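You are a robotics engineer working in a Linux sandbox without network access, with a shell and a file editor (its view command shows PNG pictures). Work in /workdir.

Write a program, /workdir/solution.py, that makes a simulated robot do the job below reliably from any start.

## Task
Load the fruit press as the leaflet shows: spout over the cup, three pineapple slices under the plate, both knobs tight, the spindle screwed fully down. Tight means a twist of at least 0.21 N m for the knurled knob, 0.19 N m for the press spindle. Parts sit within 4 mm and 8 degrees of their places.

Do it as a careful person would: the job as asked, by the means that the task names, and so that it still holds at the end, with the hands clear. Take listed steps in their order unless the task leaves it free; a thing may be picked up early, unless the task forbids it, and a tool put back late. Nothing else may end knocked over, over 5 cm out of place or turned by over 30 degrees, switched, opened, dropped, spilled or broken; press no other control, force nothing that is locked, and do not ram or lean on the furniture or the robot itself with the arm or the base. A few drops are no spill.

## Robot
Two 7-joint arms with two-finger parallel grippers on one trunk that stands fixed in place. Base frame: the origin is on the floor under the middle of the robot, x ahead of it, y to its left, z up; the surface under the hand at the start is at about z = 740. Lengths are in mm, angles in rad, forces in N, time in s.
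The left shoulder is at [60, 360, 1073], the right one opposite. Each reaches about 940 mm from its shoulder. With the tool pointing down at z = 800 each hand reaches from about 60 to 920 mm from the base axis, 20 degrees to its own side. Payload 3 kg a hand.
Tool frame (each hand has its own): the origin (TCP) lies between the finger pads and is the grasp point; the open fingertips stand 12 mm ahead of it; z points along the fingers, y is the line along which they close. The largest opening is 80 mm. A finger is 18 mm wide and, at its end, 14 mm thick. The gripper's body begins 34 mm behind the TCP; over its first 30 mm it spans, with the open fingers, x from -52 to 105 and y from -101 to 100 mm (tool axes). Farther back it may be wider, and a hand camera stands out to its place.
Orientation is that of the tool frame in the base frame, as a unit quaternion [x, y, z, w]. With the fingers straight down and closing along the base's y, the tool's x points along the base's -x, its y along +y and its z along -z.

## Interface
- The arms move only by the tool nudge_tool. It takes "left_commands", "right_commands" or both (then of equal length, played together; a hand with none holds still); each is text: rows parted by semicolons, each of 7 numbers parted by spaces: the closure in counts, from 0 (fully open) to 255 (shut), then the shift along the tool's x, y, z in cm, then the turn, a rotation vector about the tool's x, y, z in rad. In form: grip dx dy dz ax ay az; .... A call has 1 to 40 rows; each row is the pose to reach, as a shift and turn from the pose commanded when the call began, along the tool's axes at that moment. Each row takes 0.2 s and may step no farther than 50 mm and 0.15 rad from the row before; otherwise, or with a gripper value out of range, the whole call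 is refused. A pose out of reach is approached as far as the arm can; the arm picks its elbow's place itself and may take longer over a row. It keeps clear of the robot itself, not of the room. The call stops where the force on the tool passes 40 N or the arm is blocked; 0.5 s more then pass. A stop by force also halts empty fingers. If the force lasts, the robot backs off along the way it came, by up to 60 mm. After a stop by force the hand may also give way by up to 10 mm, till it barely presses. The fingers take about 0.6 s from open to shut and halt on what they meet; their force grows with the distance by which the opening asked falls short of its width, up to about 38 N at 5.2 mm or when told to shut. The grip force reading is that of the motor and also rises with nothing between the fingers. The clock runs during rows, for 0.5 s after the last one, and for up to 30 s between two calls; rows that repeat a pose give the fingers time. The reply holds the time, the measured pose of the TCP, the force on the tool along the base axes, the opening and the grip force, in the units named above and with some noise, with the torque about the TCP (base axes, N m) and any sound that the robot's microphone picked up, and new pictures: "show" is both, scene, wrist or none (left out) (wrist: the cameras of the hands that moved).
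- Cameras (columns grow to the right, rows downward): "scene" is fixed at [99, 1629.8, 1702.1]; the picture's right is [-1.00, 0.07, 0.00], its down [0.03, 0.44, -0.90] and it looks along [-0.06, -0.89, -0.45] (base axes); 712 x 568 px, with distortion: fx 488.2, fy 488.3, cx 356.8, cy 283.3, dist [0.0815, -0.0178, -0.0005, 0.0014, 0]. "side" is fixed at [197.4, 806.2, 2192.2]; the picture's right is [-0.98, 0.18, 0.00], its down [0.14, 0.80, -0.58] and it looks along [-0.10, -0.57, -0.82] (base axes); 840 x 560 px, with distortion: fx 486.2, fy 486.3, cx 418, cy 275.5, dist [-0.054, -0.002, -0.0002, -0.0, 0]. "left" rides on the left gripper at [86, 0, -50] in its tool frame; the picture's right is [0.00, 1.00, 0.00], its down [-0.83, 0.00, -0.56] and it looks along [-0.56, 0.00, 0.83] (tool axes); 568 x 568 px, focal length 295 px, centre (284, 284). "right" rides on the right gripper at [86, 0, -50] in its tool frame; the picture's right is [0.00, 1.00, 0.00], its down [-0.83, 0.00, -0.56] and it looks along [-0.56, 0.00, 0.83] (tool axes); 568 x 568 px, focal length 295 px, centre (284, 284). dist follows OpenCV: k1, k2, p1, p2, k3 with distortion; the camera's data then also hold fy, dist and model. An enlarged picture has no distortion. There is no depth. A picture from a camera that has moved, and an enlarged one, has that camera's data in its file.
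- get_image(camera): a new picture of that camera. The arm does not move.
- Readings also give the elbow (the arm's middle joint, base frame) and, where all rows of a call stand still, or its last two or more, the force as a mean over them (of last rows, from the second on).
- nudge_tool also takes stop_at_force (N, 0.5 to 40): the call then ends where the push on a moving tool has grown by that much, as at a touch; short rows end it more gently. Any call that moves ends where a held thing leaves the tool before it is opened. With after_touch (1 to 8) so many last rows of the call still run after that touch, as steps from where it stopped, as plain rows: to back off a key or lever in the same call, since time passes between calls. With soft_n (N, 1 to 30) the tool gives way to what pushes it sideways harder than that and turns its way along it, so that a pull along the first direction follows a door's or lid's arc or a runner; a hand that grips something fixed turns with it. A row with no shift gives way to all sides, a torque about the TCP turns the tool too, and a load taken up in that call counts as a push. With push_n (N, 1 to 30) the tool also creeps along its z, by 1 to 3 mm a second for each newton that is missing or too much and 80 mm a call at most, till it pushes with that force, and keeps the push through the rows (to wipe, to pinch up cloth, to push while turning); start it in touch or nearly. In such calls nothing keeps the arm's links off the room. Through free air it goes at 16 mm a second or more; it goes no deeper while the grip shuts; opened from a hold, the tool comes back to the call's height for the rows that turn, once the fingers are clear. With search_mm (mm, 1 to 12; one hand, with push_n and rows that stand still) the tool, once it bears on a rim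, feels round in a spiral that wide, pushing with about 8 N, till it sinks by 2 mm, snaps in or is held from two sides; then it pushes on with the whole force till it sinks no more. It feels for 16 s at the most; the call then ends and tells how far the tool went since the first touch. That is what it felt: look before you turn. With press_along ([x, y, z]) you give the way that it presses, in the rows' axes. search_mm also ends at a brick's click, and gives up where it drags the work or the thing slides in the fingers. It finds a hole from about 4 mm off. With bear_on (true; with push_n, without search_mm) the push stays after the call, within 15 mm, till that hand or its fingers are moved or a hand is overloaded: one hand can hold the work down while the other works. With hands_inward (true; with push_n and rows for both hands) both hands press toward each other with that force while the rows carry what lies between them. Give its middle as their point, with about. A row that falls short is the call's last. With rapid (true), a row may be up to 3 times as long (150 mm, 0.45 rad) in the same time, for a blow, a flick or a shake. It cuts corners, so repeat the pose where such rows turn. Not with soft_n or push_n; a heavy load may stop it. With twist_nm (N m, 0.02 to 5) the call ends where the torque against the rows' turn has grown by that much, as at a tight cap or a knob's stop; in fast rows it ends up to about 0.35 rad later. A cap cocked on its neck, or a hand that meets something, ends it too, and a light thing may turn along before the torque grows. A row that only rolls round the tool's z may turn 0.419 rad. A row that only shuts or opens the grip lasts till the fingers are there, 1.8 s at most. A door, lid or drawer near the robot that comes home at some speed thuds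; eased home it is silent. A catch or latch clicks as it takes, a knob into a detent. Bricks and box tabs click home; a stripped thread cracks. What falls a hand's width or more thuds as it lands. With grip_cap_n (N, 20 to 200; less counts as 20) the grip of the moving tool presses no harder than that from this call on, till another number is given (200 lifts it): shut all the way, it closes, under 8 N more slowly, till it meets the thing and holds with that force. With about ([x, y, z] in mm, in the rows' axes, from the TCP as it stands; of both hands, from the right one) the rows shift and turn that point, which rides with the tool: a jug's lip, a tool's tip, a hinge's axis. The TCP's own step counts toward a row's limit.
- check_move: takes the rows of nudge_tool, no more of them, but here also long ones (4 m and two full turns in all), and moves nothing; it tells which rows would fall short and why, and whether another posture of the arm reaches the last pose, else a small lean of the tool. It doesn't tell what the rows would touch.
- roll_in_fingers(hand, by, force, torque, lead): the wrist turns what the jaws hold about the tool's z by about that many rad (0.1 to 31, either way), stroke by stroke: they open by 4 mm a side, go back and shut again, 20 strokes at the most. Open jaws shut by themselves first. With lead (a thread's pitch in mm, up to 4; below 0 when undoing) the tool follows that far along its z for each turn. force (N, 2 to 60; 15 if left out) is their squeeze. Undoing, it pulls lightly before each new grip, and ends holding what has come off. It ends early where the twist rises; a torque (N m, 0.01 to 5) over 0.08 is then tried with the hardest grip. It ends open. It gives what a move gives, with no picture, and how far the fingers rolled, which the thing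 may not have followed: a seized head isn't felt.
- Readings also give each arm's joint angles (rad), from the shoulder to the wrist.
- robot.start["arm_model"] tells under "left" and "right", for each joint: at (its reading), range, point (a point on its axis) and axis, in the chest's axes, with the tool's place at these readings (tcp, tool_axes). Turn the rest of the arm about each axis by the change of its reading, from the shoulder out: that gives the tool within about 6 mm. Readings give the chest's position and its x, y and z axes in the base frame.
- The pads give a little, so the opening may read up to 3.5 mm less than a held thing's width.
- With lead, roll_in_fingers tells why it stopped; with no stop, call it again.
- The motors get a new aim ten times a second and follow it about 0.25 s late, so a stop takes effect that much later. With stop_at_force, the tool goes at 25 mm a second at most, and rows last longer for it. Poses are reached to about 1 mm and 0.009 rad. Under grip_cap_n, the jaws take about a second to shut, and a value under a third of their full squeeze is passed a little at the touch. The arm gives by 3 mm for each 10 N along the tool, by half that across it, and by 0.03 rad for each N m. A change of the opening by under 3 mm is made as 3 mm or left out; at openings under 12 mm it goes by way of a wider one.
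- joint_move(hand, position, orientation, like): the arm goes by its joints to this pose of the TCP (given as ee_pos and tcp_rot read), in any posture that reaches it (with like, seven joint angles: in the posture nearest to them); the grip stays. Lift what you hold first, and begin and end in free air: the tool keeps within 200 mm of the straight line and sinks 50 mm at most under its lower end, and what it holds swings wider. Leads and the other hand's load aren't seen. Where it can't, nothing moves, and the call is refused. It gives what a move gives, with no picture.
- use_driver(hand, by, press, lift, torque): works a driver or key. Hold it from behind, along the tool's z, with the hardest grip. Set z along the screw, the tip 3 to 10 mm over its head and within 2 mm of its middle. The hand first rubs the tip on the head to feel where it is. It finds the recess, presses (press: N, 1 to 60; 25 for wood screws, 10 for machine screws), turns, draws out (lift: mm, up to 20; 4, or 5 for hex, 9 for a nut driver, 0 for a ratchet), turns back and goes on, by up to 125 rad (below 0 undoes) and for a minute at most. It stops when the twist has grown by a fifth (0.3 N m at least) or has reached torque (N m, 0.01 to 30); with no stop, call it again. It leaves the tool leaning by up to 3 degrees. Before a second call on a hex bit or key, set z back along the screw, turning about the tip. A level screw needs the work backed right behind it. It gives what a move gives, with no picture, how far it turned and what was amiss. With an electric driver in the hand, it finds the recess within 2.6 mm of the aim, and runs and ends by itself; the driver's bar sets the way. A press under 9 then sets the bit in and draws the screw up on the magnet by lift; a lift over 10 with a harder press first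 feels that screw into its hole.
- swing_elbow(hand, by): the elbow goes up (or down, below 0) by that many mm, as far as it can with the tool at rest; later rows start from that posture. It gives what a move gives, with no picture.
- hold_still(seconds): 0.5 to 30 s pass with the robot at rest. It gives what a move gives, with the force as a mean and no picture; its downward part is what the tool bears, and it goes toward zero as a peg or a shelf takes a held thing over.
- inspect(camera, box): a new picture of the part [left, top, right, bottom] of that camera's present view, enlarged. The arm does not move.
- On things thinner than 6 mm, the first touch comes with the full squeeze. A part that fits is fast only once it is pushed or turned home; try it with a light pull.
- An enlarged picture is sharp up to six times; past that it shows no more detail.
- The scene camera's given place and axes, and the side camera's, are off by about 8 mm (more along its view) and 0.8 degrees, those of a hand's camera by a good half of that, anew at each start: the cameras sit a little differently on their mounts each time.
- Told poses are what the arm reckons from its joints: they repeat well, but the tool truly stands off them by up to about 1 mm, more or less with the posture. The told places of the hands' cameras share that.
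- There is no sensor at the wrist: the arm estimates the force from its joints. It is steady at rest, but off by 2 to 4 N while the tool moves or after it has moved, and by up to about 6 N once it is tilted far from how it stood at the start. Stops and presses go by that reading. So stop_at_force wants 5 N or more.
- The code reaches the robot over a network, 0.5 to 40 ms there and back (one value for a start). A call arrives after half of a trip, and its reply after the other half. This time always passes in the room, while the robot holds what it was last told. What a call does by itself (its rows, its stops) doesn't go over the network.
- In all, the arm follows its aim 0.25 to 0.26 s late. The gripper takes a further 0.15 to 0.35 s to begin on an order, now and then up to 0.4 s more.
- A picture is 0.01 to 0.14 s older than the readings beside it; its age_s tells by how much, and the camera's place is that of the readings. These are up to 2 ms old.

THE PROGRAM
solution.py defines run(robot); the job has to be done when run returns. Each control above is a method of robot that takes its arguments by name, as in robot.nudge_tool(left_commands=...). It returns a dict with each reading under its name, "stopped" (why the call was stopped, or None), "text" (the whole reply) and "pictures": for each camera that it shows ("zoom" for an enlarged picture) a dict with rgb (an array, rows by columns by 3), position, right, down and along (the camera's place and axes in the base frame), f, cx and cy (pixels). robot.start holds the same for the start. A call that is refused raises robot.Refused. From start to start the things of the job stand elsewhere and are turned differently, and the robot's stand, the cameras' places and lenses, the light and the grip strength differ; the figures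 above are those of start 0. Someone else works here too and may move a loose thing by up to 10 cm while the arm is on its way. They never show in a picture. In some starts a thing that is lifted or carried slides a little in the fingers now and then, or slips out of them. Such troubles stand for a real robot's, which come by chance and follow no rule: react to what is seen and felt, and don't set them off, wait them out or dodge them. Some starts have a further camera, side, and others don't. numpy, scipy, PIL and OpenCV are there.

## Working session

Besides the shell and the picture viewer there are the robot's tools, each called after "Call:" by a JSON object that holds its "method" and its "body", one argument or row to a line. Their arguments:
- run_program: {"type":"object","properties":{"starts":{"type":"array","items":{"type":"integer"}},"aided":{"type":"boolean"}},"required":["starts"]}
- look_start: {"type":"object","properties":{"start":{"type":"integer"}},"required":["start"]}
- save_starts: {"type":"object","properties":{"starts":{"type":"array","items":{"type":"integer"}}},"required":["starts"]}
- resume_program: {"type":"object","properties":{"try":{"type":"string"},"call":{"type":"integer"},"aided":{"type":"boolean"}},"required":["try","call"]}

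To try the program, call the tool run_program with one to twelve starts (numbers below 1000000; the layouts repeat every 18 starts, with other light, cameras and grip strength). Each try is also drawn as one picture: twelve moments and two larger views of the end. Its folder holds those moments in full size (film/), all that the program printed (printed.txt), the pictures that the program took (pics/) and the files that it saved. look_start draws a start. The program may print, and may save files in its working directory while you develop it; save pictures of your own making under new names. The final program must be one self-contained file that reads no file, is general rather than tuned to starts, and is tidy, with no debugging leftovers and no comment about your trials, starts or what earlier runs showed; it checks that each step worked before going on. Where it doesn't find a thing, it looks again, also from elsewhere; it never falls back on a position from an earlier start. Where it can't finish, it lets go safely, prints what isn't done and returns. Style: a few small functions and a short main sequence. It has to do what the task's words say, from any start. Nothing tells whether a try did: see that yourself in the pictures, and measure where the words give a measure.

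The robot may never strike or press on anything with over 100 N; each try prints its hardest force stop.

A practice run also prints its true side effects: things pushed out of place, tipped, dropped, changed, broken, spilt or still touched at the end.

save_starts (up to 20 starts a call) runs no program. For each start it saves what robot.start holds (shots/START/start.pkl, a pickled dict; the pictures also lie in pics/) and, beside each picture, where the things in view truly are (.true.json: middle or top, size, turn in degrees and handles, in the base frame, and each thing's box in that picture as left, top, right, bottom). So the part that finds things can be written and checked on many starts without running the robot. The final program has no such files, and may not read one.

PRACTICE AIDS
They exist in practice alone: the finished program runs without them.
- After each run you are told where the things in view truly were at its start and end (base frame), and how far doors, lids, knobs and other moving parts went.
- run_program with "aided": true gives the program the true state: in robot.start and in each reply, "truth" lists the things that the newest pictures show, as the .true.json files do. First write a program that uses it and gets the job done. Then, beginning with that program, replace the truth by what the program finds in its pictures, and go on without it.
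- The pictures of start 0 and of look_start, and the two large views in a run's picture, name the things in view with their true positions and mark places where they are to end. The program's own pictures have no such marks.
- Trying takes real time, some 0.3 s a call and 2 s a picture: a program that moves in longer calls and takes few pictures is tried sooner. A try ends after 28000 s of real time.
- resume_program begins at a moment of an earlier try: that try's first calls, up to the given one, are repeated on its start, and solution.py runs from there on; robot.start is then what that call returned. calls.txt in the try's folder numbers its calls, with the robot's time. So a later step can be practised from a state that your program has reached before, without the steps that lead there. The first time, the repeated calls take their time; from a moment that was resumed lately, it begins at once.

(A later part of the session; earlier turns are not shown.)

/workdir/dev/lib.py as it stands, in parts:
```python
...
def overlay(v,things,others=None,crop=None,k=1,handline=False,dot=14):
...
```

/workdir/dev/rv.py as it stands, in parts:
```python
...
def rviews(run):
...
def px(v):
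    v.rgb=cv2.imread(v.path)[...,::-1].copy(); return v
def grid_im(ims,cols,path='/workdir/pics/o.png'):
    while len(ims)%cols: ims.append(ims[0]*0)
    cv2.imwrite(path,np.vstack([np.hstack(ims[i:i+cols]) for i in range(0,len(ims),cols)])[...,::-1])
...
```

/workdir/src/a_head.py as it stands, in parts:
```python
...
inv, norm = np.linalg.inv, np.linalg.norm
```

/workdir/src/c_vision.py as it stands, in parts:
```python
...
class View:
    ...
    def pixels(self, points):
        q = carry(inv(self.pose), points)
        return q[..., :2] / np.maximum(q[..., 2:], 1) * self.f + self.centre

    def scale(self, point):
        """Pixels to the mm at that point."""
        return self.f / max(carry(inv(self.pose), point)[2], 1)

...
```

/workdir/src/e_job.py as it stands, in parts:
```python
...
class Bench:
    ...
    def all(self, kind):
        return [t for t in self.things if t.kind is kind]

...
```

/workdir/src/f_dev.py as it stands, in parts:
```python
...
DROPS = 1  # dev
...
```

Call:
{"method": "run_program", "body": {
  "starts": [57,58,59,60,61,62,63,64],
  "aided": true
}}

```text
start 57: the program ran to its end; ended at 382 s after 260 calls; force stops 0; side effects: none; picture: runs/024_start57/film.png
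truly, at the start (base frame, mm): fruit press frame middle [670.0, -56.0, 829.0], turned -90.0 degrees; juice cup middle [697.0, 383.0, 760.0], turned -47.0 degrees; spouted juice pan middle [698.0, 157.0, 755.0], turned -90.0 degrees; perforated sleeve middle [735.0, 265.0, 779.0], turned -90.0 degrees; pineapple slice middle [525.0, 375.0, 748.0], turned 171.0 degrees; pineapple slice middle [448.0, 230.0, 748.0], turned 8.0 degrees; pineapple slice middle [573.0, 127.0, 752.0], turned -24.0 degrees; press plate middle [503.0, -438.0, 751.0], turned 92.0 degrees; press crossbar middle [654.0, -302.0, 770.0], turned -89.0 degrees; knurled knob middle [565.0, -197.0, 759.0], turned -83.0 degrees; knurled knob middle [575.0, -354.0, 759.0], turned -124.0 degrees; press spindle middle [601.0, -262.0, 767.0], turned 32.0 degrees; red press tray middle [660.0, 215.0, 745.0], turned -90.0 degrees; press parts board middle [654.0, -302.0, 765.0], turned -89.0 degrees; fruit press leaflet middle [931.0, 8.0, 873.0], turned -91.0 degrees
truly, at the end (base frame, mm): fruit press frame middle [670.0, -56.0, 829.0], turned -90.0 degrees; juice cup middle [608.0, -57.0, 772.0], turned -34.0 degrees; spouted juice pan middle [658.0, 36.0, 781.0], turned -113.0 degrees; perforated sleeve middle [735.0, 265.0, 779.0], turned -90.0 degrees; pineapple slice middle [525.0, 375.0, 748.0], turned 171.0 degrees; pineapple slice middle [448.0, 230.0, 748.0], turned 8.0 degrees; pineapple slice middle [572.0, 124.0, 752.0], turned -28.0 degrees; press plate middle [503.0, -438.0, 751.0], turned 92.0 degrees; press crossbar middle [654.0, -302.0, 770.0], turned -89.0 degrees; knurled knob middle [565.0, -197.0, 759.0], turned -83.0 degrees; knurled knob middle [575.0, -354.0, 759.0],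 turned -124.0 degrees; press spindle middle [601.0, -262.0, 767.0], turned 32.0 degrees; press parts board middle [654.0, -302.0, 765.0], turned -89.0 degrees
cup: test drop; trying again
cup: something is in the way; trying again
pan: test drop; trying again
Stopped: there is no way to take the pan. Not done: pan, sleeve, slices, plate, crossbar, knobs, spindle.

start 58: the program ran to its end; ended at 420 s after 267 calls; force stops 0; side effects: none; picture: runs/024_start58/film.png
truly, at the start (base frame, mm): fruit press frame middle [598.0, -50.0, 829.0], turned -91.0 degrees; juice cup middle [721.0, 377.0, 760.0], turned 75.0 degrees; spouted juice pan middle [662.0, 140.0, 755.0], turned -89.0 degrees; perforated sleeve middle [697.0, 248.0, 779.0], turned -89.0 degrees; pineapple slice middle [549.0, 281.0, 752.0], turned -89.0 degrees; pineapple slice middle [392.0, 233.0, 748.0], turned 16.0 degrees; pineapple slice middle [553.0, 109.0, 752.0], turned 11.0 degrees; press plate middle [460.0, -340.0, 757.0], turned 38.0 degrees; press crossbar middle [596.0, -314.0, 770.0], turned -86.0 degrees; knurled knob middle [721.0, -321.0, 749.0], turned 27.0 degrees; knurled knob middle [471.0, -441.0, 754.0], turned -80.0 degrees; press spindle middle [672.0, -234.0, 767.0], turned -118.0 degrees; red press tray middle [623.0, 197.0, 745.0], turned -89.0 degrees; press parts board middle [596.0, -314.0, 765.0], turned -86.0 degrees; fruit press leaflet middle [859.0, -120.0, 873.0], turned -90.0 degrees
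truly, at the end (base frame, mm): fruit press frame middle [598.0, -50.0, 829.0], turned -91.0 degrees; juice cup middle [535.0, -50.0, 772.0], turned 68.0 degrees; spouted juice pan middle [600.0, -18.0, 840.0], turned -57.0 degrees; perforated sleeve middle [697.0, 248.0, 779.0], turned -89.0 degrees; pineapple slice middle [549.0, 281.0, 752.0], turned -89.0 degrees; pineapple slice middle [392.0, 233.0, 748.0], turned 16.0 degrees; pineapple slice middle [553.0, 109.0, 752.0], turned 11.0 degrees; press plate middle [460.0, -340.0, 757.0], turned 38.0 degrees; press crossbar middle [596.0, -314.0, 770.0], turned -86.0 degrees; knurled knob middle [721.0, -321.0, 749.0], turned 27.0 degrees; knurled knob middle [471.0, -441.0, 754.0], turned -80.0 degrees; press spindle middle [672.0, -234.0, 767.0], turned -118.0 degrees; press parts board middle [596.0, -314.0, 765.0], turned -86.0 degrees
cup: test drop; trying again
pan: test drop; trying again
Stopped: there is no way to take the pan. Not done: pan, sleeve, slices, plate, crossbar, knobs, spindle.

start 59: the program ran to its end; ended at 1029 s after 615 calls; force stops 0; side effects: none; picture: runs/024_start59/film.png
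truly, at the start (base frame, mm): fruit press frame middle [601.0, -215.0, 829.0], turned -93.0 degrees; juice cup middle [603.0, 140.0, 764.0], turned 179.0 degrees; spouted juice pan middle [646.0, -17.0, 755.0], turned -94.0 degrees; perforated sleeve middle [692.0, 88.0, 779.0], turned -94.0 degrees; pineapple slice middle [502.0, 232.0, 748.0], turned -31.0 degrees; pineapple slice middle [541.0, 49.0, 752.0], turned -44.0 degrees; pineapple slice middle [535.0, -37.0, 752.0], turned 6.0 degrees; press plate middle [470.0, -518.0, 757.0], turned -88.0 degrees; press crossbar middle [607.0, -470.0, 770.0], turned -89.0 degrees; knurled knob middle [725.0, -379.0, 753.0], turned 144.0 degrees; knurled knob middle [556.0, -585.0, 759.0], turned -127.0 degrees; press spindle middle [701.0, -537.0, 767.0], turned 63.0 degrees; red press tray middle [613.0, 43.0, 745.0], turned -94.0 degrees; press parts board middle [607.0, -470.0, 765.0], turned -89.0 degrees
truly, at the end (base frame, mm): fruit press frame middle [601.0, -215.0, 829.0], turned -93.0 degrees; juice cup middle [539.0, -210.0, 772.0], turned -123.0 degrees; spouted juice pan middle [616.0, -215.0, 807.0], turned -96.0 degrees; perforated sleeve middle [630.0, -215.0, 835.0], turned -85.0 degrees; pineapple slice middle [631.0, -216.0, 846.0], turned -46.0 degrees; pineapple slice middle [631.0, -216.0, 829.0], turned -79.0 degrees; pineapple slice middle [631.0, -217.0, 812.0], turned -13.0 degrees; press plate middle [631.0, -216.0, 866.0], turned -62.0 degrees; press crossbar middle [534.0, -321.0, 754.0], turned -16.0 degrees; knurled knob middle [725.0, -380.0, 753.0], turned 146.0 degrees; knurled knob middle [556.0, -585.0, 759.0], turned -127.0 degrees; press spindle middle [696.0, -530.0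, 767.0], turned 130.0 degrees; press parts board middle [608.0, -471.0, 765.0], turned -89.0 degrees
cup: test drop; trying again
crossbar: test drop; trying again
Stopped: can't find the crossbar. Not done: crossbar, knobs, spindle.

start 60: the program ran to its end; ended at 276 s after 200 calls; force stops 0; side effects: none; picture: runs/024_start60/film.png
truly, at the start (base frame, mm): fruit press frame middle [717.0, -3.0, 829.0], turned 174.0 degrees; juice cup middle [704.0, 332.0, 764.0], turned -157.0 degrees; spouted juice pan middle [756.0, 204.0, 755.0], turned -91.0 degrees; perforated sleeve middle [770.0, 434.0, 775.0], turned 59.0 degrees; pineapple slice middle [546.0, 274.0, 748.0], turned -171.0 degrees; pineapple slice middle [545.0, 397.0, 748.0], turned -158.0 degrees; pineapple slice middle [633.0, 171.0, 752.0], turned 143.0 degrees; press plate middle [609.0, -287.0, 761.0], turned 87.0 degrees; press crossbar middle [700.0, -255.0, 770.0], turned -90.0 degrees; knurled knob middle [784.0, -327.0, 759.0], turned -142.0 degrees; knurled knob middle [675.0, -386.0, 751.0], turned 49.0 degrees; press spindle middle [807.0, -220.0, 762.0], turned -81.0 degrees; red press tray middle [720.0, 263.0, 745.0], turned -91.0 degrees; press parts board middle [700.0, -255.0, 765.0], turned -90.0 degrees
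truly, at the end (base frame, mm): fruit press frame middle [717.0, -3.0, 829.0], turned 174.0 degrees; juice cup middle [701.0, 105.0, 776.0], turned 160.0 degrees; spouted juice pan middle [788.0, 54.0, 763.0], turned -151.0 degrees; perforated sleeve middle [770.0, 434.0, 775.0], turned 59.0 degrees; pineapple slice middle [546.0, 274.0, 748.0], turned -171.0 degrees; pineapple slice middle [545.0, 397.0, 748.0], turned -158.0 degrees; pineapple slice middle [633.0, 171.0, 752.0], turned 143.0 degrees; press plate middle [609.0, -287.0, 761.0], turned 87.0 degrees; press crossbar middle [700.0, -255.0, 770.0], turned -90.0 degrees; knurled knob middle [784.0, -327.0, 759.0], turned -142.0 degrees; knurled knob middle [675.0, -386.0, 751.0], turned 49.0 degrees; press spindle middle [807.0, -220.0, 762.0], turned -81.0 degrees
cup: test drop; trying again
pan: test drop; trying again
Stopped: there is no way to take the pan. Not done: pan, sleeve, slices, plate, crossbar, knobs, spindle.

start 61: the program ran to its end; ended at 497 s after 323 calls; force stops 0; side effects: none; picture: runs/024_start61/film.png
truly, at the start (base frame, mm): fruit press frame middle [632.0, -151.0, 829.0], turned 90.0 degrees; juice cup middle [682.0, 189.0, 764.0], turned -89.0 degrees; spouted juice pan middle [707.0, 41.0, 755.0], turned -89.0 degrees; perforated sleeve middle [743.0, 150.0, 779.0], turned -89.0 degrees; pineapple slice middle [439.0, 136.0, 748.0], turned 165.0 degrees; pineapple slice middle [596.0, 98.0, 752.0], turned -39.0 degrees; pineapple slice middle [598.0, 12.0, 752.0], turned 11.0 degrees; press plate middle [573.0, -398.0, 761.0], turned 131.0 degrees; press crossbar middle [664.0, -403.0, 770.0], turned -93.0 degrees; knurled knob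 middle [755.0, -333.0, 759.0], turned -55.0 degrees; knurled knob middle [568.0, -541.0, 749.0], turned -28.0 degrees; press spindle middle [795.0, -454.0, 762.0], turned 24.0 degrees; press parts board middle [664.0, -403.0, 765.0], turned -93.0 degrees; red press tray middle [668.0, 99.0, 745.0], turned -89.0 degrees
truly, at the end (base frame, mm): fruit press frame middle [632.0, -151.0, 829.0], turned 90.0 degrees; juice cup middle [696.0, -150.0, 772.0], turned -68.0 degrees; spouted juice pan middle [630.0, -184.0, 840.0], turned 117.0 degrees; perforated sleeve middle [743.0, 150.0, 779.0], turned -89.0 degrees; pineapple slice middle [439.0, 136.0, 748.0], turned 165.0 degrees; pineapple slice middle [596.0, 98.0, 752.0], turned -39.0 degrees; pineapple slice middle [598.0, 12.0, 752.0], turned 11.0 degrees; press plate middle [573.0, -398.0, 761.0], turned 131.0 degrees; press crossbar middle [664.0, -403.0, 770.0], turned -93.0 degrees; knurled knob middle [755.0, -333.0, 759.0], turned -55.0 degrees; knurled knob middle [568.0, -541.0, 749.0], turned -28.0 degrees; press spindle middle [795.0, -454.0, 762.0], turned 24.0 degrees; press parts board middle [664.0, -403.0, 765.0], turned -93.0 degrees
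cup: test drop; trying again
pan: test drop; trying again
Stopped: can't find the pan. Not done: pan, sleeve, slices, plate, crossbar, knobs, spindle.

start 62: the program ran to its end; ended at 1094 s after 682 calls; force stops 0; side effects: none; picture: runs/024_start62/film.png
truly, at the start (base frame, mm): fruit press frame middle [600.0, -50.0, 829.0], turned -90.0 degrees; juice cup middle [681.0, 295.0, 764.0], turned -43.0 degrees; spouted juice pan middle [647.0, 157.0, 755.0], turned -90.0 degrees; perforated sleeve middle [672.0, 384.0, 775.0], turned -87.0 degrees; pineapple slice middle [557.0, 292.0, 752.0], turned -157.0 degrees; pineapple slice middle [366.0, 317.0, 748.0], turned -103.0 degrees; pineapple slice middle [538.0, 129.0, 752.0], turned 10.0 degrees; press plate middle [532.0, -451.0, 757.0], turned -123.0 degrees; press crossbar middle [596.0, -309.0, 770.0], turned -92.0 degrees; knurled knob middle [720.0, -191.0, 751.0], turned -62.0 degrees; knurled knob middle [433.0, -400.0, 749.0], turned 178.0 degrees; press spindle middle [544.0, -205.0, 765.0], turned 88.0 degrees; red press tray middle [610.0, 215.0, 745.0], turned -90.0 degrees; press parts board middle [596.0, -309.0, 765.0], turned -92.0 degrees; fruit press leaflet middle [871.0, -66.0, 873.0], turned -91.0 degrees
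truly, at the end (base frame, mm): fruit press frame middle [600.0, -50.0, 829.0], turned -90.0 degrees; juice cup middle [538.0, -50.0, 772.0], turned -14.0 degrees; spouted juice pan middle [616.0, -50.0, 807.0], turned -89.0 degrees; perforated sleeve middle [631.0, -51.0, 835.0], turned -124.0 degrees; pineapple slice middle [630.0, -50.0, 829.0], turned 178.0 degrees; pineapple slice middle [630.0, -49.0, 846.0], turned -115.0 degrees; pineapple slice middle [631.0, -50.0, 812.0], turned -3.0 degrees; press plate middle [630.0, -50.0, 866.0], turned 64.0 degrees; press crossbar middle [631.0, -50.0, 902.0], turned -90.0 degrees; knurled knob middle [270.0, 69.0, 749.0], turned 112.0 degrees; knurled knob middle [433.0, -400.0, 749.0], turned 178.0 degrees; press spindle middle [506.0, -146.0, 757.0], turned -88.0 degrees; press parts board middle [596.0, -309.0, 765.0], turned -92.0 degrees
cup: it is not where it was; trying again
plate: test drop; trying again
knob: test drop; trying again
Stopped: can't find the knob. Not done: knobs, spindle.

start 63: the program ran to its end; ended at 337 s after 226 calls; force stops 0; side effects: none; picture: runs/024_start63/film.png
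truly, at the start (base frame, mm): fruit press frame middle [604.0, -150.0, 829.0], turned -90.0 degrees; juice cup middle [673.0, 269.0, 760.0], turned -114.0 degrees; spouted juice pan middle [647.0, 57.0, 755.0], turned -90.0 degrees; perforated sleeve middle [685.0, 165.0, 779.0], turned -90.0 degrees; pineapple slice middle [555.0, 195.0, 752.0], turned 100.0 degrees; pineapple slice middle [577.0, 285.0, 748.0], turned 169.0 degrees; pineapple slice middle [528.0, 60.0, 752.0], turned -16.0 degrees; press plate middle [434.0, -446.0, 751.0], turned -147.0 degrees; press crossbar middle [618.0, -404.0, 770.0], turned -83.0 degrees; knurled knob middle [524.0, -373.0, 759.0], turned 154.0 degrees; knurled knob middle [563.0, -525.0, 759.0], turned -128.0 degrees; press spindle middle [671.0, -351.0, 767.0], turned -131.0 degrees; press parts board middle [618.0, -404.0, 765.0], turned -83.0 degrees; fruit press leaflet middle [864.0, -167.0, 873.0], turned -91.0 degrees; red press tray middle [610.0, 115.0, 745.0], turned -90.0 degrees
truly, at the end (base frame, mm): fruit press frame middle [604.0, -150.0, 829.0], turned -90.0 degrees; juice cup middle [542.0, -150.0, 772.0], turned -140.0 degrees; spouted juice pan middle [628.0, -16.0, 761.0], turned -82.0 degrees; perforated sleeve middle [685.0, 165.0, 779.0], turned -90.0 degrees; pineapple slice middle [555.0, 195.0, 752.0], turned 100.0 degrees; pineapple slice middle [577.0, 285.0, 748.0], turned 169.0 degrees; pineapple slice middle [528.0, 60.0, 752.0], turned -16.0 degrees; press plate middle [434.0, -446.0, 751.0], turned -147.0 degrees; press crossbar middle [618.0, -404.0, 770.0], turned -83.0 degrees; knurled knob middle [524.0, -373.0, 759.0], turned 154.0 degrees; knurled knob middle [563.0,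 -525.0, 759.0], turned -128.0 degrees; press spindle middle [671.0, -351.0, 767.0], turned -131.0 degrees; press parts board middle [618.0, -404.0, 765.0], turned -83.0 degrees
cup: test drop; trying again
pan: test drop; trying again
Stopped: there is no way to take the pan. Not done: pan, sleeve, slices, plate, crossbar, knobs, spindle.

start 64: the program ran to its end; ended at 397 s after 259 calls; force stops 0; side effects: none; picture: runs/024_start64/film.png
truly, at the start (base frame, mm): fruit press frame middle [667.0, -108.0, 829.0], turned -83.0 degrees; juice cup middle [677.0, 331.0, 760.0], turned -55.0 degrees; spouted juice pan middle [700.0, 105.0, 755.0], turned -90.0 degrees; perforated sleeve middle [738.0, 213.0, 779.0], turned -90.0 degrees; pineapple slice middle [584.0, 168.0, 752.0], turned 5.0 degrees; pineapple slice middle [478.0, 154.0, 748.0], turned -93.0 degrees; pineapple slice middle [591.0, 77.0, 752.0], turned 10.0 degrees; press plate middle [502.0, -347.0, 751.0], turned -4.0 degrees; press crossbar middle [650.0, -355.0, 770.0], turned -90.0 degrees; knurled knob middle [754.0, -260.0, 759.0], turned -163.0 degrees; knurled knob middle [578.0, -350.0, 759.0], turned 107.0 degrees; press spindle middle [809.0, -347.0, 757.0], turned 2.0 degrees; red press tray middle [663.0, 163.0, 745.0], turned -90.0 degrees; press parts board middle [650.0, -355.0, 765.0], turned -90.0 degrees; fruit press leaflet middle [922.0, -159.0, 873.0], turned -88.0 degrees
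truly, at the end (base frame, mm): fruit press frame middle [667.0, -108.0, 829.0], turned -83.0 degrees; juice cup middle [605.0, -116.0, 772.0], turned -27.0 degrees; spouted juice pan middle [642.0, -96.0, 818.0], turned -64.0 degrees; perforated sleeve middle [738.0, 213.0, 779.0], turned -90.0 degrees; pineapple slice middle [584.0, 168.0, 752.0], turned 5.0 degrees; pineapple slice middle [478.0, 154.0, 748.0], turned -93.0 degrees; pineapple slice middle [591.0, 77.0, 752.0], turned 10.0 degrees; press plate middle [502.0, -347.0, 751.0], turned -4.0 degrees; press crossbar middle [650.0, -355.0, 770.0], turned -90.0 degrees; knurled knob middle [754.0, -260.0, 759.0], turned -163.0 degrees; knurled knob middle [578.0, -350.0, 759.0], turned 107.0 degrees; press spindle middle [809.0, -347.0, 757.0], turned 2.0 degrees; press parts board middle [650.0, -355.0, 765.0], turned -90.0 degrees
cup: test drop; trying again
pan: test drop; trying again
Stopped: can't find the pan. Not done: pan, sleeve, slices, plate, crossbar, knobs, spindle.
```

```bash
cd /workdir
cd dev; cat > sh.py <<'E'
"""sh.py NAME RUN:n ..: crops round the true place of NAME in the view n (default: best of the last views)"""
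from rv import *
name=sys.argv[1]; ims=[]
for a in sys.argv[2:]:
    run,_,n=a.partition(':'); V=rviews(run); V=[v for v in V if not n or v.n<=int(n)]
    tr=[x for v in V[-6:] for x in v.d['truth'] if name in x['name']][-1]; c=np.array(tr['centre'],float)
    ok=[v for v in V[-20:] if (abs(v.pixels(c)-284)<230).all() and any(name in x['name'] and norm(c-x['centre'])<5 for x in v.d['truth'])]
    ok=sorted(ok,key=lambda v:-v.scale(c))[:2]; print(run,{k:tr[k] for k in('centre','tilt','yaw')},[v.n for v in ok])
    for v in (ok*2)[:2]:
        px(v); im=overlay(v,[t for t in V[-1].things if name in t.kind.name],V[-1].things,k=2,dot=10); p=(v.pixels(c)*2).astype(int); r=int(200*v.scale(c))
        im=cv2.resize(np.pad(im,((r,r),(r,r),(0,0)))[p[1]:p[1]+2*r,p[0]:p[0]+2*r],(400,400)); cv2.putText(im,run[9:]+':%d'%v.n,(5,20),0,.7,(255,255,0),2); ims.append(im)
grid_im(ims,4)
E
OMP_NUM_THREADS=1 python3 sh.py pan 024_start57 024_start58 024_start60 024_start61 024_start63 024_start64; for s in 57 58 60 61 63 64; do echo $s; grep -A12 "DROP pan" ../runs/024_start$s/log.txt | grep -E "track pan|DROP" | tr -s ' ' | cut -c1-170; done
```

```text
024_start57 {'centre': [658.0, 36.0, 781.0], 'tilt': 64, 'yaw': -113.0} [256, 259]
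024_start58 {'centre': [600.0, -18.0, 840.0], 'tilt': 64, 'yaw': -57.0} [256, 263]
024_start60 {'centre': [788.0, 54.0, 763.0], 'tilt': 14, 'yaw': -151.0} [199, 190]
024_start61 {'centre': [630.0, -184.0, 840.0], 'tilt': 64, 'yaw': 117.0} [270, 267]
024_start63 {'centre': [628.0, -16.0, 761.0], 'tilt': 3, 'yaw': -82.0} [207, 204]
024_start64 {'centre': [642.0, -96.0, 818.0], 'tilt': 10, 'yaw': -64.0} [203, 200]
57
 229 323 DROP pan 0.58 [641.8 51.8 948.4]
 239 335 track pan 0.41 [615.1 -35.9 761.3] t178.6 [err [-29.1 -74.8 -19.9] t64] moved [ -90. -88. -183.6] scores [-0.02, 0.41]
 245 344 track pan 0.64 [ 883.3 -112.9 751. ] t178.4 [err [ 227.5 -162.8 -29.7] t64] moved [ 178.2 -165.1 -194. ] scores [0.06, 0.64]
 252 364 track pan 0.60 [ 884.2 -113.8 751.5] t178.9 [err [ 228.4 -163.8 -29.3] t64] moved [ 0.9 -0.9 0.5] scores [0.6, 0.45]
58
 172 262 DROP pan 1.08 [564.1 -16.6 947.2]
 182 278 track pan 0.35 [652.9 -96.5 761.8] t178.6 [err [ 52.1 -64.5 -77.9] t64] moved [ 26.1 -78. -183.1] scores [0.0, 0.08, 0.35]
 188 286 track pan 0.56 [803.3 -63.7 752. ] t179.1 [err [203.6 -59.8 -87.9] t64] moved [ 176.3 -44.9 -193. ] scores [-0.01, 0.1, 0.56]
 194 295 track pan 0.43 [816.6 -84.4 751.5] t0.3 [err [228.9 -59.6 -88.5] t64] moved [ 13.3 -20.6 -0.5] scores [0.33, 0.43]
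 200 306 track pan 0.41 [807.6 -62.7 752.9] t179.2 [err [208. -58.8 -86.9] t64] moved [4.3 1. 0.9] scores [0.41, 0.36]
 246 374 track pan 0.57 [ 812.4 -248.9 750.2] t178.3 [err [ 222.9 -240.2 -89.6] t64] moved [ 9.1 -185.1 -1.8] scores [0.46, 0.57]
 252 387 track pan 0.57 [ 812.1 -245.9 751.9] t179.5 [err [ 213.6 -241.9 -88.1] t64] moved [-0.3 3. 1.7] scores [0.35, 0.57]
60
 177 241 DROP pan 0.74 [741. 72.6 954.9]
 187 256 track pan 0.66 [797.2 42. 754.1] t177.9 [err [ 1.2 -23.6 -8.4] t14] moved [ 36.8 30.5 -193. ] scores [0.06, 0.14, 0.66]
 193 264 track pan 0.68 [796.2 42.1 756.6] t179.0 [err [ 0.2 -23.5 -6.6] t14] moved [-1. 0.1 2.5] scores [0.68]
61
 246 373 DROP pan 1.00 [ 667.8 -182.6 949.7]
 258 395 track pan 0.46 [ 572.1 -201.9 762.6] t178.1 [err [-45.7 -11. -77. ] t64] moved [ -31.5 -19.7 -181.8] scores [0.11, 0.16, 0.46]
 264 404 track pan 0.52 [ 573.6 -200.4 751.4] t174.7 [err [-43.3 -11.7 -87.3] t64] moved [ -29.8 -18.5 -193.8] scores [0.17, 0.11, 0.52]
 270 414 track pan 0.46 [ 572.7 -203. 751.4] t174.2 [err [-44.1 -14.4 -87.2] t64] moved [-1. -1.2 0.5] scores [0.46, 0.05, 0.4]
 276 422 track pan 0.42 [ 573.8 -201.1 750.1] t174.4 [err [-42.9 -12.5 -88.6] t64] moved [-0.2 0.1 -0.2] scores [0.42, 0.1, 0.37]
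63
 190 276 DROP pan 0.49 [583.9 -29.7 948.2]
 200 289 track pan 0.76 [641.7 -13.6 761. ] t2.1 [err [-0.3 0.6 -0. ] t3] moved [ -6.3 15.8 -182.5] scores [-0.04, 0.76]
 207 302 track pan 0.75 [641.7 -14.4 760.8] t3.0 [err [-0.3 0. -0.1] t3] moved [-0. -0.8 -0.2] scores [0.75]
64
 185 267 DROP pan 1.03 [630. -80.2 948.4]
 195 283 track pan 0.66 [665.7 -85.2 749.7] t176.3 [err [ 37.4 13.9 -67.6] t10] moved [ -27.3 -12.9 -195.1] scores [-0.03, 0.09, 0.66]
 203 299 track pan 0.40 [ 658. -116.8 762.1] t177.1 [err [ 29.1 -15.8 -56.5] t10] moved [ -7.5 -31.1 13.5] scores [0.03, 0.08, 0.4]
 210 314 track pan 0.47 [ 873.4 -125.7 751.1] t179.7 [err [228.7 -43.5 -67. ] t10] moved [207.9 -39.7 2.1] scores [0.12, 0.11, 0.47]
 258 385 track pan 0.28 [746.8 210.9 753.6] t179.3 [err [112.1 294.8 -64.3] t10] moved [ 81. 296.8 5. ] scores [0.1, 0.06, 0.28]
```

View /workdir/pics/o.png

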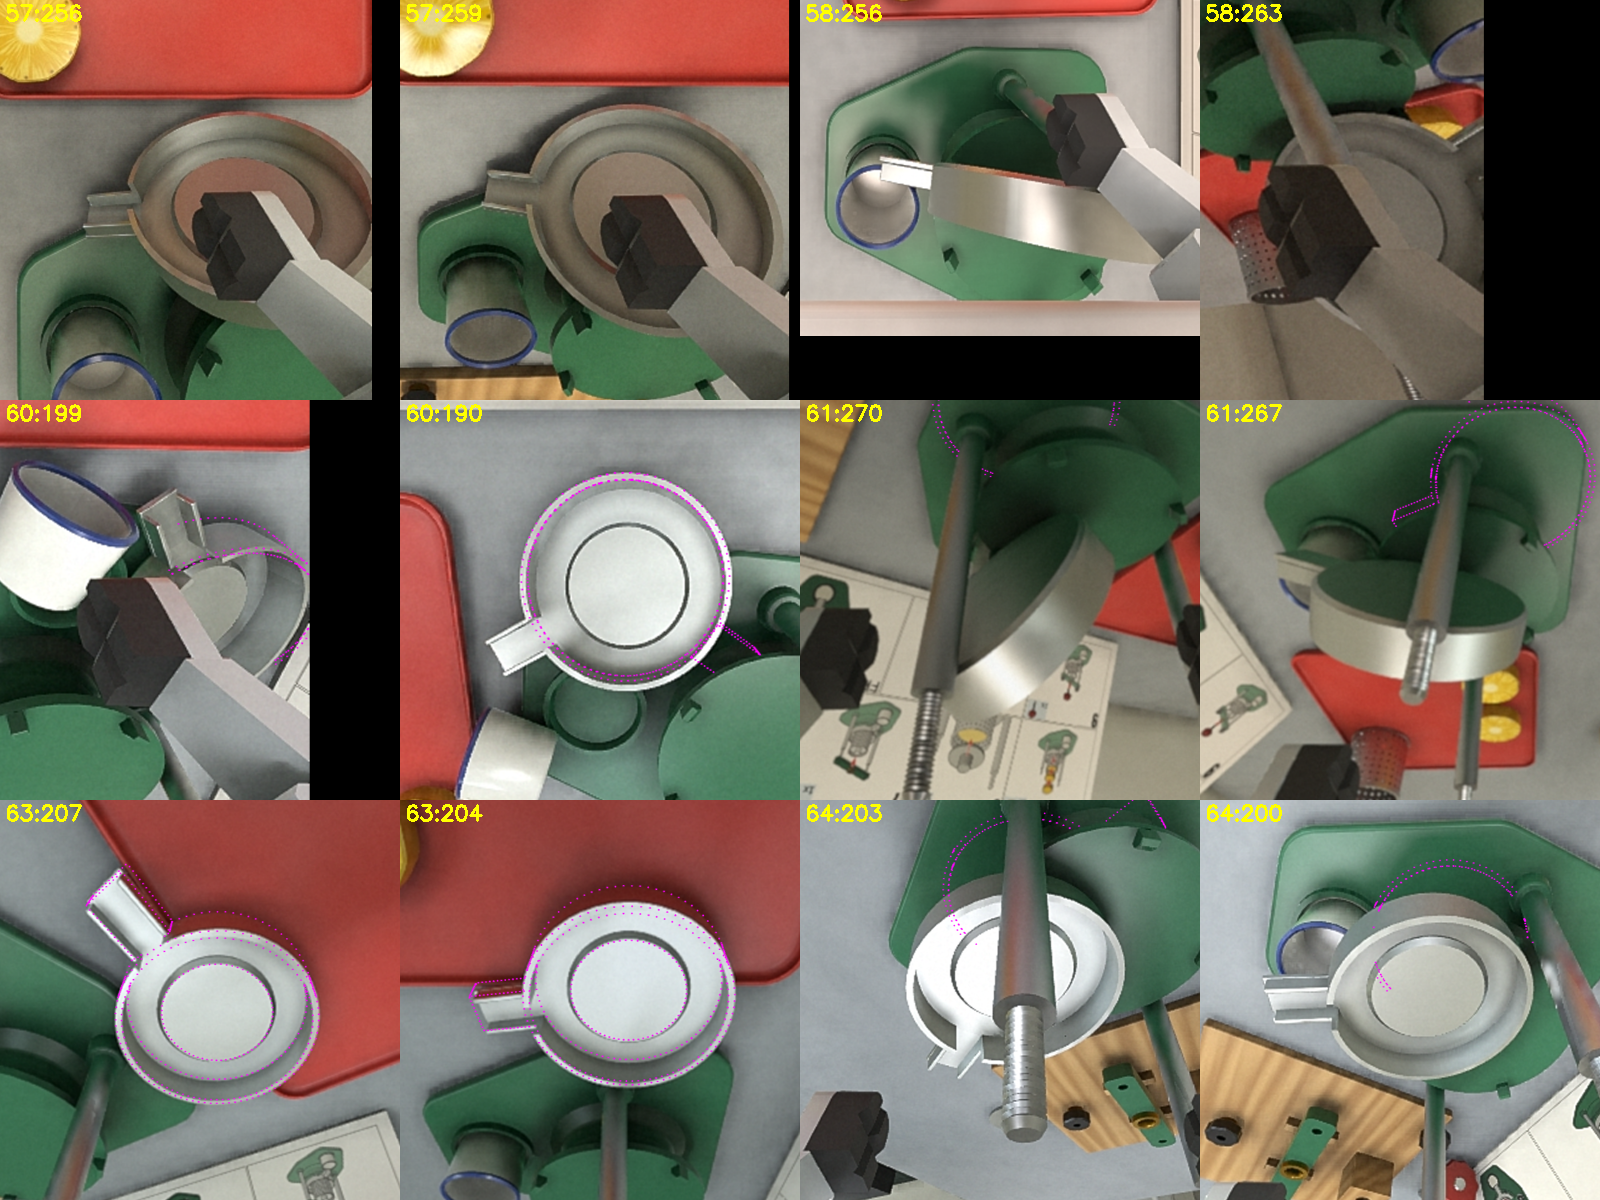

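```bash
cd /workdir/dev; for s in 59 62; do echo $s; grep -A22 -E "DROP (cross|knob|plate)" ../runs/024_start$s/log.txt | grep -E "track|DROP|plan|RETRY" | grep -v "track frame" | tr -s ' ' | cut -c1-170; done; grep -A14 "DROP cup" ../runs/024_start57/log.txt | tr -s ' ' | cut -c1-150; OMP_NUM_THREADS=1 python3 sh.py crossbar 024_start59:565; cp ../pics/o.png ../pics/o1.png; python3 - <<'E'
import cv2,numpy as np
a=cv2.imread('/workdir/pics/o1.png')[:,:800]; b=cv2.imread('/workdir/runs/024_start62/pics/000_scene.png'); b=cv2.resize(b,(501,400)); cv2.imwrite('/workdir/pics/o.png',np.hstack([a,b]))
E
```

```text
59
 482 831 DROP crossbar 0.66 [ 602.4 -294.4 949.8]
 482 831 RETRY crossbar test drop
 492 844 track crossbar 0.51 [ 501.3 -305.6 745.9] t177.7 [err [ 0.9 2.3 -4.4] t90] moved [-100. 24.2 -201.4] scores [0.05, 0.51]
 498 852 track crossbar 0.55 [ 569.7 -330.9 744.5] t174.3 [err [ 1.3 1.1 -6.9] t90] moved [ 68.5 -25.3 -1.4] scores [0.4, 0.55]
 504 859 track crossbar 0.47 [ 534.2 -338.6 749.1] t172.6 [err [ 36.2 -16.6 -1. ] t90] moved [-35.6 -7.7 4.7] scores [0.39, 0.47]
 510 868 track crossbar 0.44 [ 569.1 -330.6 745.8] t174.9 [err [ 1.1 1.7 -3.2] t90] moved [-0.6 0.3 1.3] scores [0.41, 0.44]
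 556 933 track crossbar 0.63 [ 570.5 -325.5 747.5] t177.9 [err [ 2. 5.8 -2.3] t90] moved [0.8 5.3 3.1] scores [0.59, 0.63]
 562 946 track crossbar 0.42 [ 567.3 -330.3 748.6] t173.8 [err [-0.7 3.2 -2.7] t90] moved [-3.3 -4.8 1.1] scores [0.35, 0.42]
 568 955 track crossbar 0.43 [ 569.9 -328.5 746.9] t177.8 [err [ 1.5 2.9 -2.6] t90] moved [-0.6 -3. -0.7] scores [0.43, 0.42]
 614 1020 track crossbar 0.61 [ 570.6 -325.7 748.2] t176.7 [err [ 2.1 5.7 -1.7] t90] moved [ 0. -0.2 0.7] scores [0.6, 0.61]
62
 371 534 DROP plate 0.46 [ 563.7 -255.6 910.5]
 371 534 RETRY plate test drop
 384 550 track plate 0.40 [ 656.7 -140.2 761.8] t137.7 [err [246.6 176.5 1.6] t139] moved [ 93.3 113.9 -131.1] scores [0.04, 0.4]
 390 558 track plate 0.65 [ 412.8 -315.4 762. ] t136.6 [err [1.6 0.8 2. ] t139] moved [-150.7 -61.4 -130.8] scores [0.06, 0.65]
 396 570 track plate 0.57 [ 410.6 -314.9 759.5] t138.4 [err [-0.4 1.5 -0.8] t139] moved [-2.2 0.5 -2.6] scores [0.54, 0.57]
 403 585 track crossbar 0.84 [ 594.5 -344.5 773.6] t0.5 [err [-0.1 0.5 -0.5] t0] moved [0.3 0.7 1.8] scores [0.84]
 409 592 track spindle 0.51 [ 472.4 -137.7 767.3] t71.8 [err [-2.1 1.1 -0.3] t72] moved [-69.5 99.4 -9. ] scores [-0.09, 0.51]
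 418 613 track spindle 0.50 [ 472.4 -138.7 767.6] t71.8 [err [-2.1 0.2 -0.1] t72] moved [ 0. -1. 0.3] scores [0.5]
 425 626 track knob 0.78 [ 432.8 -399.5 752.4] t1.0 [err [-0.2 0.5 -0.1] t0] moved [-0.4 0.2 1.2] scores [0.78, 0.78]
 431 634 track knob 0.77 [ 720.4 -189.3 752.8] t10.4 [err [-0.2 1.7 -1.6] t13] moved [-0.2 1.2 1.8] scores [0.77, 0.73]
 431 634 no plan
 431 634 no plan
 441 634 no plan
 443 634 plan right cost 12.7 room 8 w 62 pick [ 410.3 -313.6 761.8 27.7 6.2 0. 102.7] put [370. 18.2 766.8 -55. 0. 0. 90. ] 8
 467 691 track plate 0.86 [368.8 19.2 745.1] t0.3 [err [-0.2 0.2 0.1] t0] moved [ -1. 3.8 -22.6] scores [0.09, 0.86]
 475 713 track plate 0.87 [368.7 19.3 744.6] t0.2 [err [-0.3 0.3 -0.4] t0] moved [-0.1 0.1 -0.5] scores [0.87]
 572 856 DROP knob 0.77 [625.9 -22.8 964.1]
 572 856 RETRY knob test drop
 582 867 track knob 0.49 [ 527.9 -142.2 753.9] t93.6 [err [ 94.2 254.4 5.1] t0] moved [ -97.9 -120. -207.4] scores [0.27, 0.09, 0.49]
 590 892 track knob 0.42 [594. -93.7 765.8] t90.4 [err [163.3 308.9 16.8] t0] moved [66.1 48.4 11.9] scores [0.25, 0.42]
 598 914 track knob 0.70 [654.1 11. 766.4] t90.1 [err [383.2 -54.6 17.4] t0] moved [126.2 153.2 12.5] scores [0.32, 0.7]
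 606 935 track knob 0.51 [695.7 -26.3 763.5] t86.1 [err [422.2 -95.5 14.2] t0] moved [ 41.1 -36.9 -2.6] scores [-0.06, 0.24, 0.51]
 614 957 track knob 0.42 [660.9 -27.3 765.7] t51.2 [err [393.3 -94.9 14.5] t0] moved [-34.7 -0.9 2.2] scores [0.19, 0.32, 0.42]
 621 974 track knob 0.44 [698.9 -26.7 760.5] t88.2 [err [425.4 -95.7 11.4] t0] moved [ 3.7 -1.2 -2.8] scores [0.44, 0.04, 0.42]
 673 1059 track knob 0.54 [ 475.7 -119.6 744.9] t178.4 [err [ 205.6 -188.6 -0.6] t0] moved [-219.6 -93.4 -18.3] scores [0.38, 0.1, 0.54]
 681 1088 track knob 0.41 [ 475. -121. 744.2] t179.0 [err [ 205. -190. -1.3] t0] moved [-0.7 -1.4 -0.7] scores [0.41, 0.37]
 82 127 DROP cup 0.55 [656.4 153.1 903.3]
 82 127 RETRY cup test drop
 92 139 track cup 0.81 [600.8 247.8 772.9] t83.9 [err [-0.4 -2.2 3.9] t86] moved [ -55.9 94.9 -114. ] scores [-0.0, 0.81]
 98 146 track cup 0.73 [600.3 248.9 771.7] t84.7 [err [-0.8 -1.1 2.7] t86] moved [-0.5 1.1 -1.2] scores [0.73]
 98 146 seat cup [-305.1 -6.2 -0.9] 84.7
 104 152 track slice 0.88 [572. 123.3 760.5] t1.7 [err [-0. -0.9 0.3] t0] moved [-1.3 -3.4 0.4] scores [0.88]
 110 157 track slice 0.87 [448.7 229.9 757.5] t2.1 [err [0.7 0.2 1.3] t0] moved [-0.3 -0.2 1.9] scores [0.87]
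 116 162 track pan 0.76 [712.3 156.5 755.7] t0.3 [err [ 0.2 -0.6 0.6] t0] moved [-0.1 -0.8 1.1] scores [0.76]
 122 168 track sleeve 0.79 [734.9 264.7 780.1] t0.1 [err [-0.1 -0.3 1.1] t0] moved [-0.4 -0.5 1. ] scores [0.79]
 125 168 plan left cost 11.6 room 8 w 51 pick [ 584.4 248. 773.1 2.7 -44.7 0. -176.5] put [609. -56.1 788.6 -19.7 -34.8 0. -29.5] 18
 129 174 sight cup 0.82 [599.8 248.4 768.6] t84.7 [err [-1.3 -1.6 -0.4] t86] moved [-0.5 -0.5 -3. ]
 134 179 RETRY cup something is in the way
 137 190 unwind left [1.951, 0.911, -2.354, 2.599, 0.616, 1.33, -0.806]
 138 195 unwound [-0.29, -0.628, 0.03, 2.642, 0.017, 1.126, -0.274]
 145 202 track cup 0.80 [600.7 249.1 769.7] t85.8 [err [-0.5 -0.9 0.7] t86] moved [0.9 0.7 1. ] scores [0.8]
024_start59 {'centre': [534.0, -321.0, 754.0], 'tilt': 90, 'yaw': -16.0} [562, 559]
```

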